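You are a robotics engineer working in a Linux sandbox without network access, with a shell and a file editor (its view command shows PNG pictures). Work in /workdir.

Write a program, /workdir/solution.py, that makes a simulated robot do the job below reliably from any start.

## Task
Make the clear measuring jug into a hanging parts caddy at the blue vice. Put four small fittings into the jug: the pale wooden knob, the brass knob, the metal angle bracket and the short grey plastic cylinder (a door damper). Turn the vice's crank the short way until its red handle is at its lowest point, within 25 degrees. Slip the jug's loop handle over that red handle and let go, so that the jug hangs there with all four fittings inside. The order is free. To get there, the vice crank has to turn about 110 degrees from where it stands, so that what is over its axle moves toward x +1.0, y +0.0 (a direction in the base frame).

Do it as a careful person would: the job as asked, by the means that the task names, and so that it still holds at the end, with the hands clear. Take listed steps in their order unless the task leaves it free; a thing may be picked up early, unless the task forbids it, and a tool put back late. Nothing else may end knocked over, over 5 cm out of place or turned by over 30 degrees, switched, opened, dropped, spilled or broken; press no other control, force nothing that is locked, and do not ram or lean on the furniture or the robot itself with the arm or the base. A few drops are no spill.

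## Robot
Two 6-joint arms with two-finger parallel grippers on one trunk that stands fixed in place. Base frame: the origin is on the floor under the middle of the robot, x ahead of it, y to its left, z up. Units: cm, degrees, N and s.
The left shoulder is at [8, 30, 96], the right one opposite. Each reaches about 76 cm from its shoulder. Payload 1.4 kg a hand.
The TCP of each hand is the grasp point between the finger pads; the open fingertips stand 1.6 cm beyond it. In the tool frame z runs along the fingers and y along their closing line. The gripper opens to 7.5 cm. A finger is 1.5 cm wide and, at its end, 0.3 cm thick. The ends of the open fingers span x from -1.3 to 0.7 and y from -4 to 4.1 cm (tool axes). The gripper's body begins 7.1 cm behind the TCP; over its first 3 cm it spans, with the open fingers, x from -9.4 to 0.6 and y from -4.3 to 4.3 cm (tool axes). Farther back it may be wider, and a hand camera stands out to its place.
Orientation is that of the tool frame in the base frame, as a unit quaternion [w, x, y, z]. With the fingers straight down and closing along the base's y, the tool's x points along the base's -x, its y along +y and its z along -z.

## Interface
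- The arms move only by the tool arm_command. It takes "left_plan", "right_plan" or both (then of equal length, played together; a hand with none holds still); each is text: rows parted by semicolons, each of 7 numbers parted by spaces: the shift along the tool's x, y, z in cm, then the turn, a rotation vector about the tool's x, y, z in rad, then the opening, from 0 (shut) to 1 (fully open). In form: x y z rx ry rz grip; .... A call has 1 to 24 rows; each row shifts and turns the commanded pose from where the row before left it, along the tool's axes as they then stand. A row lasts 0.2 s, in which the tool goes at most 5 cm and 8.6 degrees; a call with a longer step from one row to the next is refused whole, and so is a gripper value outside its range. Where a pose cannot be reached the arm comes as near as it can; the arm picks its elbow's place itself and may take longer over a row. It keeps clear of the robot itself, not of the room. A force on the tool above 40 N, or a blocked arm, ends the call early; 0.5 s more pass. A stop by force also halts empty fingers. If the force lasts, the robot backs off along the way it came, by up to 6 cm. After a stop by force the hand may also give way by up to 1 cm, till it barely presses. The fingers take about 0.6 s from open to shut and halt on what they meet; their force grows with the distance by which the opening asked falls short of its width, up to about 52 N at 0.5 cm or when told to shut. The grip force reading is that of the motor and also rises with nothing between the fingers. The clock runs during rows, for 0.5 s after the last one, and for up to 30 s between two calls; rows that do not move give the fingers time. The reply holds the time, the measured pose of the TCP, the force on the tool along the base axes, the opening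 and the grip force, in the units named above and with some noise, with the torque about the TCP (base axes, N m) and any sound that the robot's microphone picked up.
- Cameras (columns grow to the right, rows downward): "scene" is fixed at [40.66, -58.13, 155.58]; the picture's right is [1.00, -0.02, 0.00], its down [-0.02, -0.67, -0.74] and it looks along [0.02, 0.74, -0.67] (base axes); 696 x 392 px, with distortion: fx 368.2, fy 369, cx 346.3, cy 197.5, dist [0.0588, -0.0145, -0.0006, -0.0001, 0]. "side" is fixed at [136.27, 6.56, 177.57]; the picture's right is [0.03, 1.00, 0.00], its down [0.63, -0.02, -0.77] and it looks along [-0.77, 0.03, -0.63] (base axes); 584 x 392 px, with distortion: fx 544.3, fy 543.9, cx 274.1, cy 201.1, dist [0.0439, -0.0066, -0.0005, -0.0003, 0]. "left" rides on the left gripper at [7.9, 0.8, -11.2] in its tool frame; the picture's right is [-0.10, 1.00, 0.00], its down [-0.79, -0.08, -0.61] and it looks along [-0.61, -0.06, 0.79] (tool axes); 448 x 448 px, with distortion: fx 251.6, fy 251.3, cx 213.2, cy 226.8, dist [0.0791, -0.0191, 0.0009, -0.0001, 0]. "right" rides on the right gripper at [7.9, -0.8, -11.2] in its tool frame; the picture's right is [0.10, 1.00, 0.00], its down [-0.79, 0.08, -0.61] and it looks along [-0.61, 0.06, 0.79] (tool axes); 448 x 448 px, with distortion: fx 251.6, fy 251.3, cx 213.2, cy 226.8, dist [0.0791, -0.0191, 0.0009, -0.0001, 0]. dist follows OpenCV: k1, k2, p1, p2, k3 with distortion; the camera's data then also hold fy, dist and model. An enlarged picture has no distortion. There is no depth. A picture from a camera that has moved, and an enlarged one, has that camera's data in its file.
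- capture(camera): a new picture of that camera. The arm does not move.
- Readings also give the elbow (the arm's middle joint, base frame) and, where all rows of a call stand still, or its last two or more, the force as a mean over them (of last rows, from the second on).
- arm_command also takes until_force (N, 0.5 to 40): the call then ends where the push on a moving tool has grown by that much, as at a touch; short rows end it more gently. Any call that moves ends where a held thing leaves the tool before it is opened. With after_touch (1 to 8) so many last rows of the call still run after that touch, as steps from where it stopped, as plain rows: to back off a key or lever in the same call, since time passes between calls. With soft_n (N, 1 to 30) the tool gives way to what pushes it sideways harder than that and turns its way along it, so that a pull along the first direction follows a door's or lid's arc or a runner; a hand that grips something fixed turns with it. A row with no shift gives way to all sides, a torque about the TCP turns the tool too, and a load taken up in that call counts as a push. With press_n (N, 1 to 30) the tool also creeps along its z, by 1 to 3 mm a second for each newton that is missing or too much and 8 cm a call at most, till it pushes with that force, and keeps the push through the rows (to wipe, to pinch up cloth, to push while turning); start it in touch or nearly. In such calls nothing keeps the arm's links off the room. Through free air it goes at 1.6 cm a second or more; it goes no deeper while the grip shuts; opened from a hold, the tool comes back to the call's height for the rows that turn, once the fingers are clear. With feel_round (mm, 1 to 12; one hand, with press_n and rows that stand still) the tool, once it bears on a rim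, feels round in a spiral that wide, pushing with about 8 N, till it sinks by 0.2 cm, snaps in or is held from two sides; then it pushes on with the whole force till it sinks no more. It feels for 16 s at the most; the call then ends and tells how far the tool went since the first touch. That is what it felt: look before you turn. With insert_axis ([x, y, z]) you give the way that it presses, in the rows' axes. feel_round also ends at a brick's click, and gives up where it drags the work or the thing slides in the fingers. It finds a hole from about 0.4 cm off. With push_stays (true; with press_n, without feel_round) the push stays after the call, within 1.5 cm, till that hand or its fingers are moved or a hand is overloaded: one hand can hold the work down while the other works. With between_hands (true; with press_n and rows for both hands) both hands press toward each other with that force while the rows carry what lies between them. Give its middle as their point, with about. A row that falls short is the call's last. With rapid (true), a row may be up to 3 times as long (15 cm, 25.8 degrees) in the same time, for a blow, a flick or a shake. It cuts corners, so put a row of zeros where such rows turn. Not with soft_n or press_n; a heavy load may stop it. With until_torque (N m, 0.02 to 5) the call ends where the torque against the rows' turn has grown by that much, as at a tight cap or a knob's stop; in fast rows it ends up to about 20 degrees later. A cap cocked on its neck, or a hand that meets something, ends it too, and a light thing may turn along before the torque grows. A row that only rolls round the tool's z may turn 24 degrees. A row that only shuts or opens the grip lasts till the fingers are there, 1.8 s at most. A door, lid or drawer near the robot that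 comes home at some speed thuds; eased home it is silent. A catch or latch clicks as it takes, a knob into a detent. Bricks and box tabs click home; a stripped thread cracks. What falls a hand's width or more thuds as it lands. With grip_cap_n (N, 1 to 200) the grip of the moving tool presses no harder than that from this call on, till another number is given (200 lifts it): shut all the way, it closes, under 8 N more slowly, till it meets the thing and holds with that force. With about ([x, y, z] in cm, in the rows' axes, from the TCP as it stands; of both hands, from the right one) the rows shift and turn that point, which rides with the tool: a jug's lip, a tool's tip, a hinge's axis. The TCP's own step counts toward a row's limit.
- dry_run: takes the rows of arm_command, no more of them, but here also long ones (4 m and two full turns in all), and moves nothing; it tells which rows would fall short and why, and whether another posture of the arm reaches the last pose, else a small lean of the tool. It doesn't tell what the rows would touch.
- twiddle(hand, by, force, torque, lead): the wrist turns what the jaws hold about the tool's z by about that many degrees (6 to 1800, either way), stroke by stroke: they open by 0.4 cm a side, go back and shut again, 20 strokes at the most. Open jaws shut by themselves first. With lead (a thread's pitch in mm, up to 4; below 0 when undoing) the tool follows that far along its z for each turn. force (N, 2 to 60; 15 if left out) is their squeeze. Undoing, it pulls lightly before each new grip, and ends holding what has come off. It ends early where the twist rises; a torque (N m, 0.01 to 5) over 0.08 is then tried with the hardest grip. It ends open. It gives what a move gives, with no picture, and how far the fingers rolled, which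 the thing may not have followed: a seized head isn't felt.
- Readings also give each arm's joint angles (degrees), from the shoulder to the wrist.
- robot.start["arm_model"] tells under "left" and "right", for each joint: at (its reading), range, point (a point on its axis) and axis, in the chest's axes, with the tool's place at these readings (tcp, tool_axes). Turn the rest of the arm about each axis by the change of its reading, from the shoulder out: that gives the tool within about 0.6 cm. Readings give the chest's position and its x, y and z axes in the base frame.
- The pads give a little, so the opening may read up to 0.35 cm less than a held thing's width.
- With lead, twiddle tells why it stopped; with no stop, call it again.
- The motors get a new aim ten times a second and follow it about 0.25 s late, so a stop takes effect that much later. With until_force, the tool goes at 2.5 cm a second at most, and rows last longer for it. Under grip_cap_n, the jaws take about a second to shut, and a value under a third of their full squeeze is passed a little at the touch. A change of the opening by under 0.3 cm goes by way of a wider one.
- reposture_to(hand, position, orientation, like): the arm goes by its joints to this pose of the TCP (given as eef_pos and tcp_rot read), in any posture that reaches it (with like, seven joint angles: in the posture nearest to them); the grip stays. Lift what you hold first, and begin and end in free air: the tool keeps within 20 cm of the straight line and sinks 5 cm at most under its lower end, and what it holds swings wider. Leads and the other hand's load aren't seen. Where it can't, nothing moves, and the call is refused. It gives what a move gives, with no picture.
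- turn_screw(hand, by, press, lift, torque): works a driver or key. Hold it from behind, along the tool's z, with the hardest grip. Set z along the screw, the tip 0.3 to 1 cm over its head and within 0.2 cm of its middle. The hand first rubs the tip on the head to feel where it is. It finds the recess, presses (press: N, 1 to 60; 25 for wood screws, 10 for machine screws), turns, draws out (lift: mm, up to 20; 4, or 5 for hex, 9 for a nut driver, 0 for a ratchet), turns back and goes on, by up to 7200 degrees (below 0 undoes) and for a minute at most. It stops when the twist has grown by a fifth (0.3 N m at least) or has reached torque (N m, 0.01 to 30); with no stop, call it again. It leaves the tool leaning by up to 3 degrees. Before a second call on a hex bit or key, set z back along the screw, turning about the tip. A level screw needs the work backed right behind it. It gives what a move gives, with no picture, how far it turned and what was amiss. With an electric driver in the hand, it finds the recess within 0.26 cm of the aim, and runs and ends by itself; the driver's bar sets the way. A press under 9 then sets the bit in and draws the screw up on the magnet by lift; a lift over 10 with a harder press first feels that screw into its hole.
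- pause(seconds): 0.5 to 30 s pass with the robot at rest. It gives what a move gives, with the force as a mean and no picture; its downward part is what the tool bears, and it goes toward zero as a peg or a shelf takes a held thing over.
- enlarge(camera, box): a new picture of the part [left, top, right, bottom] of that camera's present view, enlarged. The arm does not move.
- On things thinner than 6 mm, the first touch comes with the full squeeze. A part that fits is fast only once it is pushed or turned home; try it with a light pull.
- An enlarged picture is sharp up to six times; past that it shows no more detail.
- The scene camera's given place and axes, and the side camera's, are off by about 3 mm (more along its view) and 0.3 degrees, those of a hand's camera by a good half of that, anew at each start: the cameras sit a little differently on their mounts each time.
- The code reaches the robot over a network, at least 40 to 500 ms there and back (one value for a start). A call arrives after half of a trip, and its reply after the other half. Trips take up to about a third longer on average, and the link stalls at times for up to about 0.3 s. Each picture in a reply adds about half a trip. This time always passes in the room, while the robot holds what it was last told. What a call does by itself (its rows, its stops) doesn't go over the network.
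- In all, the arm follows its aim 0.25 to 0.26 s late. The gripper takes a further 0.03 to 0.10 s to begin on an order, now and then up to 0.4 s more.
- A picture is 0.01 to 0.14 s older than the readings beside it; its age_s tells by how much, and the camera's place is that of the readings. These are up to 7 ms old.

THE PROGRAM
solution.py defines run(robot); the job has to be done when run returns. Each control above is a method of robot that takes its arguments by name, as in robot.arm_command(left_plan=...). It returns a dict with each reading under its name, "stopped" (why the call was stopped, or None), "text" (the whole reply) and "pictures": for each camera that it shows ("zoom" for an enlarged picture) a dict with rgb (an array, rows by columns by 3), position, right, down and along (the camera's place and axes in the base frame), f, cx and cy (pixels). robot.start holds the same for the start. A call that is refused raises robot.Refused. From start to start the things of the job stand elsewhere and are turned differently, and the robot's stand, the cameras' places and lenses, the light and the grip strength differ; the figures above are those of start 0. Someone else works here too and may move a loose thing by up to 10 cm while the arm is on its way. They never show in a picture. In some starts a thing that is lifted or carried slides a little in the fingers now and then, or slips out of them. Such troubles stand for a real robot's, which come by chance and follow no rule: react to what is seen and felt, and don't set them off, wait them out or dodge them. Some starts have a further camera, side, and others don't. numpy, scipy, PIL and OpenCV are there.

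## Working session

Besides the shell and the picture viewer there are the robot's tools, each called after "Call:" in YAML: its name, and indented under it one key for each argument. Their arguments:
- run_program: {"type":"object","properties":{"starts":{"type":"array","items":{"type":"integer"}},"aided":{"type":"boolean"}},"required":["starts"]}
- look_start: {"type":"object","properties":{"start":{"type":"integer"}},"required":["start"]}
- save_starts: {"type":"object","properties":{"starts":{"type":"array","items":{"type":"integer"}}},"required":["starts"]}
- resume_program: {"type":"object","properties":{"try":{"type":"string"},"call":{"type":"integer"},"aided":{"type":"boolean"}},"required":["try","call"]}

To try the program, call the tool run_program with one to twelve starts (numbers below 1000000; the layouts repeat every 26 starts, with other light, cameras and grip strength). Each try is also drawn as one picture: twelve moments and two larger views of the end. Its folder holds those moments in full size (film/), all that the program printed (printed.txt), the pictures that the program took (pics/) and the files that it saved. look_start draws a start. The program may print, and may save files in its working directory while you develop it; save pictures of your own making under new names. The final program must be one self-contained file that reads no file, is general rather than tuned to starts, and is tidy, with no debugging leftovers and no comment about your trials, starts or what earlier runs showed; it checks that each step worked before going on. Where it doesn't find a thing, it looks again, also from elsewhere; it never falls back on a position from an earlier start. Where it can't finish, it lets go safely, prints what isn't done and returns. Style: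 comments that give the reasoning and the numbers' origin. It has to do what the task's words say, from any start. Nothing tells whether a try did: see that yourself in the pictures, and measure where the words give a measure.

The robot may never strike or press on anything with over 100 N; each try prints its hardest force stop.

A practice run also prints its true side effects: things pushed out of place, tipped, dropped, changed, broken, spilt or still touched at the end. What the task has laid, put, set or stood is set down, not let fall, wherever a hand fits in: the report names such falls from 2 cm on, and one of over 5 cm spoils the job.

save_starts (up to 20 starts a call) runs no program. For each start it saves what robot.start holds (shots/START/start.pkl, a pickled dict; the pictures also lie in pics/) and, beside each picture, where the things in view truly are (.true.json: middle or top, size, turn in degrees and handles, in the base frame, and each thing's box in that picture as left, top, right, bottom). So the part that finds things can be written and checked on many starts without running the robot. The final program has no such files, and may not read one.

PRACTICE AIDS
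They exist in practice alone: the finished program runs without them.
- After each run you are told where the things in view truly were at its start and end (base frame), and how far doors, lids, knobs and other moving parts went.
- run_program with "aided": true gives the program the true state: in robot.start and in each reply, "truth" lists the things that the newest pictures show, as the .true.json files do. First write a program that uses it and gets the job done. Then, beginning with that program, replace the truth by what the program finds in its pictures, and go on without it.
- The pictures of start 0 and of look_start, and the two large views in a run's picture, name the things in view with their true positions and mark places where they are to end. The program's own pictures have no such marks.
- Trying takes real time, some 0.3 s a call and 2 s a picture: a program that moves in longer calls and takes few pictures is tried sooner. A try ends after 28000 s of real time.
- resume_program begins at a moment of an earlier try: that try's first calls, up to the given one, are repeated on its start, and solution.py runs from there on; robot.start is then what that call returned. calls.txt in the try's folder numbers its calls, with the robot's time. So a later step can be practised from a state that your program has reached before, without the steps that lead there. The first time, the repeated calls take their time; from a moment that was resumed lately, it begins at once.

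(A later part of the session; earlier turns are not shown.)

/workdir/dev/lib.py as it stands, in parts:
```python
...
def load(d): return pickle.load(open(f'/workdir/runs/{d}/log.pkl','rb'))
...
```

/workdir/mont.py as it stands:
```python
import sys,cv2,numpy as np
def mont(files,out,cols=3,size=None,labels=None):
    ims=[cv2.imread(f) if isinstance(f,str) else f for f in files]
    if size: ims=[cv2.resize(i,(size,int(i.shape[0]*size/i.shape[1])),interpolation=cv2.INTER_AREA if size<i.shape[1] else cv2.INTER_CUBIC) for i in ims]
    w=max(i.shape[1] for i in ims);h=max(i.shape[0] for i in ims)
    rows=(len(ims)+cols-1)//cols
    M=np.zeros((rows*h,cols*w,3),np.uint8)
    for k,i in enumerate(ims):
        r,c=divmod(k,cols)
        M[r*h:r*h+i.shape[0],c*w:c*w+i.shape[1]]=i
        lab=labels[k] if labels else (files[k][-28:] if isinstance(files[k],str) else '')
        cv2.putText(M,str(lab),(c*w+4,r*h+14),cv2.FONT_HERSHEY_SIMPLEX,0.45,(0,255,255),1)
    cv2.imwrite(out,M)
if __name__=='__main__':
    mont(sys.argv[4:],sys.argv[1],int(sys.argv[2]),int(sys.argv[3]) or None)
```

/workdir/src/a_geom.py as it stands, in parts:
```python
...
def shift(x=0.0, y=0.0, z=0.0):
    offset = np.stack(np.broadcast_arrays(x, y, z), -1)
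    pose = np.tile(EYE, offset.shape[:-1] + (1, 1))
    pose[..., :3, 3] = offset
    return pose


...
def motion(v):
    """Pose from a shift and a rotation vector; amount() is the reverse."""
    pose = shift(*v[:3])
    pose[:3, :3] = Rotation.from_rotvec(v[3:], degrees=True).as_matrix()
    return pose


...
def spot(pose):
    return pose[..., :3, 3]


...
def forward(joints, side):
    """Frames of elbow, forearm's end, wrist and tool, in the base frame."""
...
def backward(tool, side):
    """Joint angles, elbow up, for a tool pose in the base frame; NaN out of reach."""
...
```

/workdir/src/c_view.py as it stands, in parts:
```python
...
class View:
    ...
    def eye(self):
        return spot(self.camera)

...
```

```bash
cd /workdir; cat runs/009_start0/printed.txt | tail -22; cat > /tmp/a.py <<'E'
exec(open('/workdir/dev/lib.py').read())
L=load('009_start0')
def rd(r,n='left'):
    w,*xyz=r[n+'_tcp_rot'];p=shift(*r[n+'_eef_pos']);p[:3,:3]=Rotation.from_quat([*xyz,w]).as_matrix();return p
cmd=rd(L[0]['r']);on=False;q0=backward(cmd,1);c0=q0
for l in L:
    if l['call']=='mark':
        if l['tag']=='pinched': on=True
        if on and l['tag']!='look': print(l['tag'])
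        continue
    if l['call']=='arm_command' and 'left_plan' in l['kw']:
        rows=np.array([[float(x) for x in r.split()] for r in l['kw']['left_plan'].split(';')])
        for r in rows: cmd=cmd@motion(np.r_[r[:3],np.degrees(r[3:6])])
        q=backward(rd(l['r']),1);c=backward(cmd,1)
        if on: print(len(rows),'dcmd',c-c0,'dq',q-q0,'strain',c-q)
        q0,c0=q,c
print(q)
E
python3 /tmp/a.py
```

```text
bench err [ 0.19  0.23 -0.29  0.    0.   -0.06]
brass knob width 1.3 reads 1.25 mass 0.052
brass knob in at [-1.31 46.58 11.02] 1.25
wooden knob width 1.3 reads 1.25 mass -0.045
wooden knob in at [-1.44 45.15 11.11] 1.29
damper width 1.6 reads 1.48 mass 0.005
damper in at [-1.75 45.64 11.96] 1.48
bracket width 3.0 reads 2.89 mass -0.051
bracket in at [-0.58 45.6  11.86] 2.89
jug plan left -88.37799710917842 40.1168789035047 None
lifted 0.55 mass 0.270 [-0.55  0.03 -0.37 -0.32 -0.43  0.66]
tilt 50.0
carried 0.55 mass 0.217 [ 0.29  0.06  0.18 -0.13  0.16 -0.18]
in hand off by [ 0.04  0.43 -0.39  0.22 -0.97 -0.21]
 slide miss [-0.41  0.33 -0.23  0.41 -0.07 -0.5 ] mass 0.067
 slide miss [-1.03  0.42 -0.34  0.63  0.75 -1.14] mass 0.215
 slide miss [-0.71  0.18 -0.2   0.31  0.44 -0.88] mass 0.194
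 slide miss [-0.76  0.27 -0.18  0.52  0.5  -0.76] mass 0.209
 seat miss [-0.28  0.14  0.03  0.09  0.17 -0.49] mass 0.178
 rest miss [-0.3  -0.03 -0.25 -0.04 -0.22  0.2 ] mass -0.038
qual 77 74 84 92 82 80 85 85 78 77 -100 -100 78 75 -100 -100 74 84 79 78 74 -100 -100 85 83 79 80 66 -100 60 70 68 77 real s 734
pinched
1 dcmd [0. 0. 0. 0. 0. 0.] dq [ 0.01 -0.01  0.01 -0.01  0.01  0.02] strain [ 0.18  0.88 -0.73  0.47  0.17  0.26]
8 dcmd [-0.42 -0.68 -7.1   3.9  -0.5  -1.04] dq [-0.26  0.7  -5.86  5.54  0.17  0.01] strain [ 0.02 -0.5  -1.97 -1.17 -0.5  -0.8 ]
1 dcmd [0. 0. 0. 0. 0. 0.] dq [ 0.    0.02 -0.03  0.01  0.    0.  ] strain [ 0.02 -0.52 -1.93 -1.18 -0.5  -0.8 ]
12 dcmd [ 20.7   -7.34  -2.67 -18.74   8.41  14.93] dq [ 20.48  -7.12  -2.67 -16.98   7.85  14.63] strain [ 0.24 -0.74 -1.93 -2.94  0.06 -0.5 ]
12 dcmd [ 17.41   2.04  -7.78  -2.85 -14.62  -7.38] dq [ 17.62   1.17  -7.42  -2.25 -13.47  -6.59] strain [ 0.04  0.13 -2.29 -3.54 -1.1  -1.29]
15 dcmd [ 27.99  34.05 -23.16 -40.29  55.14   8.93] dq [ 27.99  33.66 -22.31 -40.38  53.83   8.45] strain [ 0.03  0.52 -3.14 -3.45  0.22 -0.81]
23 dcmd [17.65 23.56 15.71 -8.6  17.17 10.45] dq [ 17.46  23.71  14.36 -10.36  15.44  10.43] strain [ 0.22  0.37 -1.79 -1.7   1.95 -0.8 ]
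14 dcmd [ -5.27  14.69 -15.98 -31.38  27.41  29.37] dq [ -4.66  14.96 -15.75 -31.08  29.11  28.75] strain [-0.39  0.1  -2.02 -2.    0.25 -0.18]
3 dcmd [-0.18  0.63 -0.86  0.99 -0.27  0.44] dq [-0.19  0.59 -0.83  0.19 -0.02  0.61] strain [-0.38  0.14 -2.05 -1.2  -0.01 -0.34]
watch
watch
own
1 dcmd [0. 0. 0. 0. 0. 0.] dq [-0.06  0.11 -0.08 -0.02  0.1  -0.15] strain [-0.32  0.03 -1.98 -1.18 -0.1  -0.19]
held_jug
6 dcmd [ 0.86 -2.7   0.67  3.33  0.49  1.67] dq [ 0.32 -0.67  0.45  2.28  0.09  1.07] strain [ 0.21 -2.   -1.76 -0.14  0.3   0.4 ]
3 dcmd [ 0.01 -0.35 -0.77  1.31  0.    0.81] dq [ 0.02 -0.47  0.25  1.63 -0.16  0.92] strain [ 0.21 -1.88 -2.77 -0.46  0.46  0.29]
3 dcmd [-0.01  1.24 -1.02 -0.77  0.16 -0.53] dq [ 0.05 -0.05 -1.32  0.03  0.39 -0.04] strain [ 0.14 -0.59 -2.47 -1.26  0.24 -0.19]
3 dcmd [-0.21  0.37  0.94 -0.8  -0.62 -0.35] dq [ 0.    0.2   0.11 -0.98 -0.24 -0.18] strain [-0.07 -0.42 -1.64 -1.08 -0.15 -0.37]
3 dcmd [-0.1  -0.41  0.83  0.62  0.06  0.11] dq [ 0.   -0.27  1.37  0.22 -0.09  0.27] strain [-0.18 -0.57 -2.18 -0.68  0.   -0.53]
8 dcmd [-1.03 -7.13 14.68 -8.57 -1.06 -0.62] dq [-0.92 -5.79 13.82 -7.32 -1.01 -0.43] strain [-0.28 -1.91 -1.32 -1.92 -0.05 -0.72]
3 dcmd [-0.08 -0.28 -1.16  0.53  0.6   0.44] dq [-0.1   0.01 -0.96 -0.31  0.32 -0.37] strain [-0.26 -2.2  -1.51 -1.09  0.24  0.09]
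3 dcmd [ 0.09 -0.29 -0.19  0.44 -0.54  0.58] dq [-0.   -0.36  0.09  0.2  -0.16  0.75] strain [-0.17 -2.13 -1.79 -0.84 -0.14 -0.08]
8 dcmd [-1.2  -4.63 13.28 -7.77 -1.25 -1.09] dq [-1.05 -4.82 12.26 -6.73 -1.38 -0.51] strain [-0.32 -1.94 -0.77 -1.88 -0.02 -0.66]
3 dcmd [-0.12 -0.34 -0.71  0.52  0.57  0.45] dq [-0.04 -0.36 -0.07  0.1   0.53  0.28] strain [-0.4  -1.93 -1.41 -1.46  0.03 -0.49]
3 dcmd [-0.08  0.16 -0.56  0.14 -0.49 -0.02] dq [-0.13  0.06 -0.47  0.09 -0.29  0.05] strain [-0.35 -1.83 -1.5  -1.41 -0.18 -0.56]
8 dcmd [-1.09 -3.91 11.05 -6.41 -1.37 -0.49] dq [-1.09 -3.7  10.09 -5.71 -1.26 -0.38] strain [-0.35 -2.04 -0.55 -2.11 -0.29 -0.67]
3 dcmd [-0.15 -0.46 -0.71  0.4  -0.07  0.45] dq [-0.22 -0.39  0.18 -0.11 -0.46  0.14] strain [-0.29 -2.12 -1.44 -1.6   0.09 -0.36]
3 dcmd [ 0.28 -0.08 -0.6   0.18  0.63  0.12] dq [ 0.07 -0.14 -0.55  0.08  0.16  0.05] strain [-0.08 -2.06 -1.49 -1.49  0.56 -0.29]
12 dcmd [-0.77  5.11 -2.67 -0.18 -1.2  -0.35] dq [-0.57  3.08 -2.4  -0.34 -0.57 -0.19] strain [-0.28 -0.02 -1.76 -1.34 -0.06 -0.44]
11 dcmd [-0.    1.78 -0.03  1.69  0.17  0.94] dq [-0.01  1.09 -1.41 -0.28  0.32  0.13] strain [-0.26  0.67 -0.38  0.64 -0.2   0.36]
3 dcmd [0. 0. 0. 0. 0. 0.] dq [-0.02  0.03  0.02 -0.03 -0.02 -0.15] strain [-0.24  0.65 -0.4   0.67 -0.18  0.51]
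3 dcmd [0. 0. 0. 0. 0. 0.] dq [ 0.01  0.02 -0.03  0.    0.01 -0.  ] strain [-0.26  0.62 -0.37  0.67 -0.2   0.51]
11 dcmd [  4.3  -11.44  13.6   -3.53   4.34   0.06] dq [ 3.87 -9.64 12.72 -2.31  4.02  0.45] strain [ 0.17 -1.18  0.5  -0.55  0.12  0.12]
hung
1 dcmd [0. 0. 0. 0. 0. 0.] dq [ 0.03 -0.13  0.32 -0.18 -0.06 -0.08] strain [ 0.15 -1.05  0.19 -0.37  0.18  0.19]
6 dcmd [  3.93 -12.18   3.01   8.58  -1.79   0.76] dq [  3.95 -12.2    2.93   7.83  -1.33   0.6 ] strain [ 0.13 -1.04  0.26  0.37 -0.28  0.36]
15 dcmd [-32.2  -38.04   4.13  35.67 -24.74   0.98] dq [-31.51 -38.75   4.73  35.01 -24.51   0.97] strain [-0.56 -0.32 -0.34  1.03 -0.51  0.37]
14 dcmd [-37.06  -4.77   0.09  45.72 -16.79  -3.05] dq [-37.34  -5.08   0.53  45.99 -16.99  -2.6 ] strain [-0.28 -0.01 -0.77  0.77 -0.31 -0.09]
11 dcmd [-30.75 -21.87   4.93  38.86 -16.77   0.61] dq [-31.   -22.05   4.27  39.34 -16.97   0.3 ] strain [-0.03  0.17 -0.11  0.28 -0.11  0.22]
[-31.86 -12.83  99.43  65.07  88.74   1.41]
```

```bash
cd /workdir; cat > /tmp/a.py <<'E'
exec(open('/workdir/dev/lib.py').read())
def rd(r,n):
    w,*xyz=r[n+'_tcp_rot'];p=shift(*r[n+'_eef_pos']);p[:3,:3]=Rotation.from_quat([*xyz,w]).as_matrix();return p
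for d in ['007_start14','008_start20','009_start0','009_start6']:
  L=load(d)
  for n,sd in(('left',1),('right',-1)):
    cmd=rd(L[0]['r'],n);D=[]
    for l in L:
        if l['call']=='arm_command' and n+'_plan' in l['kw']:
            rows=np.array([[float(x) for x in r.split()] for r in l['kw'][n+'_plan'].split(';')]);cs=[backward(cmd,sd)]
            for r in rows: cmd=cmd@motion(np.r_[r[:3],np.degrees(r[3:6])]);cs.append(backward(cmd,sd))
            if l['r']['stopped']: cmd=rd(l['r'],n);continue
            q=backward(rd(l['r'],n),sd);w=l['r'][n+'_opening']
            if .3<w<.9: continue
            dq=cs[-1]-cs[max(0,len(cs)-7)]
            pr=q+np.r_[np.zeros((1,6)),.1*np.eye(6)];h=spot(forward(pr,sd)[-1]@shift(-3,0,-10))[:,2];lev=-(h[1:]-h[0])/math.radians(.1)
            D.append((dq,cs[-1]-q,lev))
    D=np.array(D);s=''
    for j in range(6):
        ok=np.abs(D[:,0,j])>2.5;sg=np.sign(D[ok,0,j]);lev=D[ok,2,j]
        if ok.sum()<7: continue
        A=np.c_[sg,sg*np.abs(lev)/10,lev/10] if j in(1,2,3,4) else sg[:,None]
        x=np.linalg.lstsq(A,D[ok,1,j],rcond=None)[0];s+=f' J{j+1} {x} ±{np.std(D[ok,1,j]-A@x):.2f}'
    print(d,n,len(D),s)
E
python3 /tmp/a.py
```

```text
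007_start14 left 29  J1 [0.13] ±0.09 J2 [-0.01  0.17 -0.03] ±0.20 J3 [-0.33  0.23 -0.06] ±0.39 J4 [0.44 0.03 0.16] ±0.24 J5 [ 0.29  0.21 -0.12] ±0.15
007_start14 right 14 
008_start20 left 18 
008_start20 right 13  J3 [0.32 0.1  0.12] ±0.63
009_start0 left 105  J1 [0.19] ±0.16 J2 [-0.32  0.27  0.06] ±0.31 J3 [-0.17  0.24 -0.2 ] ±0.44 J4 [0.17 0.38 0.37] ±0.29 J5 [0.31 0.44 0.23] ±0.15 J6 [0.29] ±0.16
009_start0 right 22  J2 [ 0.05  0.18 -0.04] ±0.18 J3 [-1.39  0.55  0.03] ±0.25 J4 [-0.58  2.57  1.37] ±0.93 J5 [ 0.39 -8.58 -8.97] ±0.14 J6 [0.38] ±0.30
009_start6 left 96  J1 [0.21] ±0.12 J2 [-0.21  0.24  0.  ] ±0.24 J3 [-0.3  0.3 -0.1] ±0.48 J4 [0.66 0.16 0.43] ±0.84 J5 [ 0.5  -0.09 -0.12] ±0.16 J6 [0.27] ±0.25
009_start6 right 1 
```

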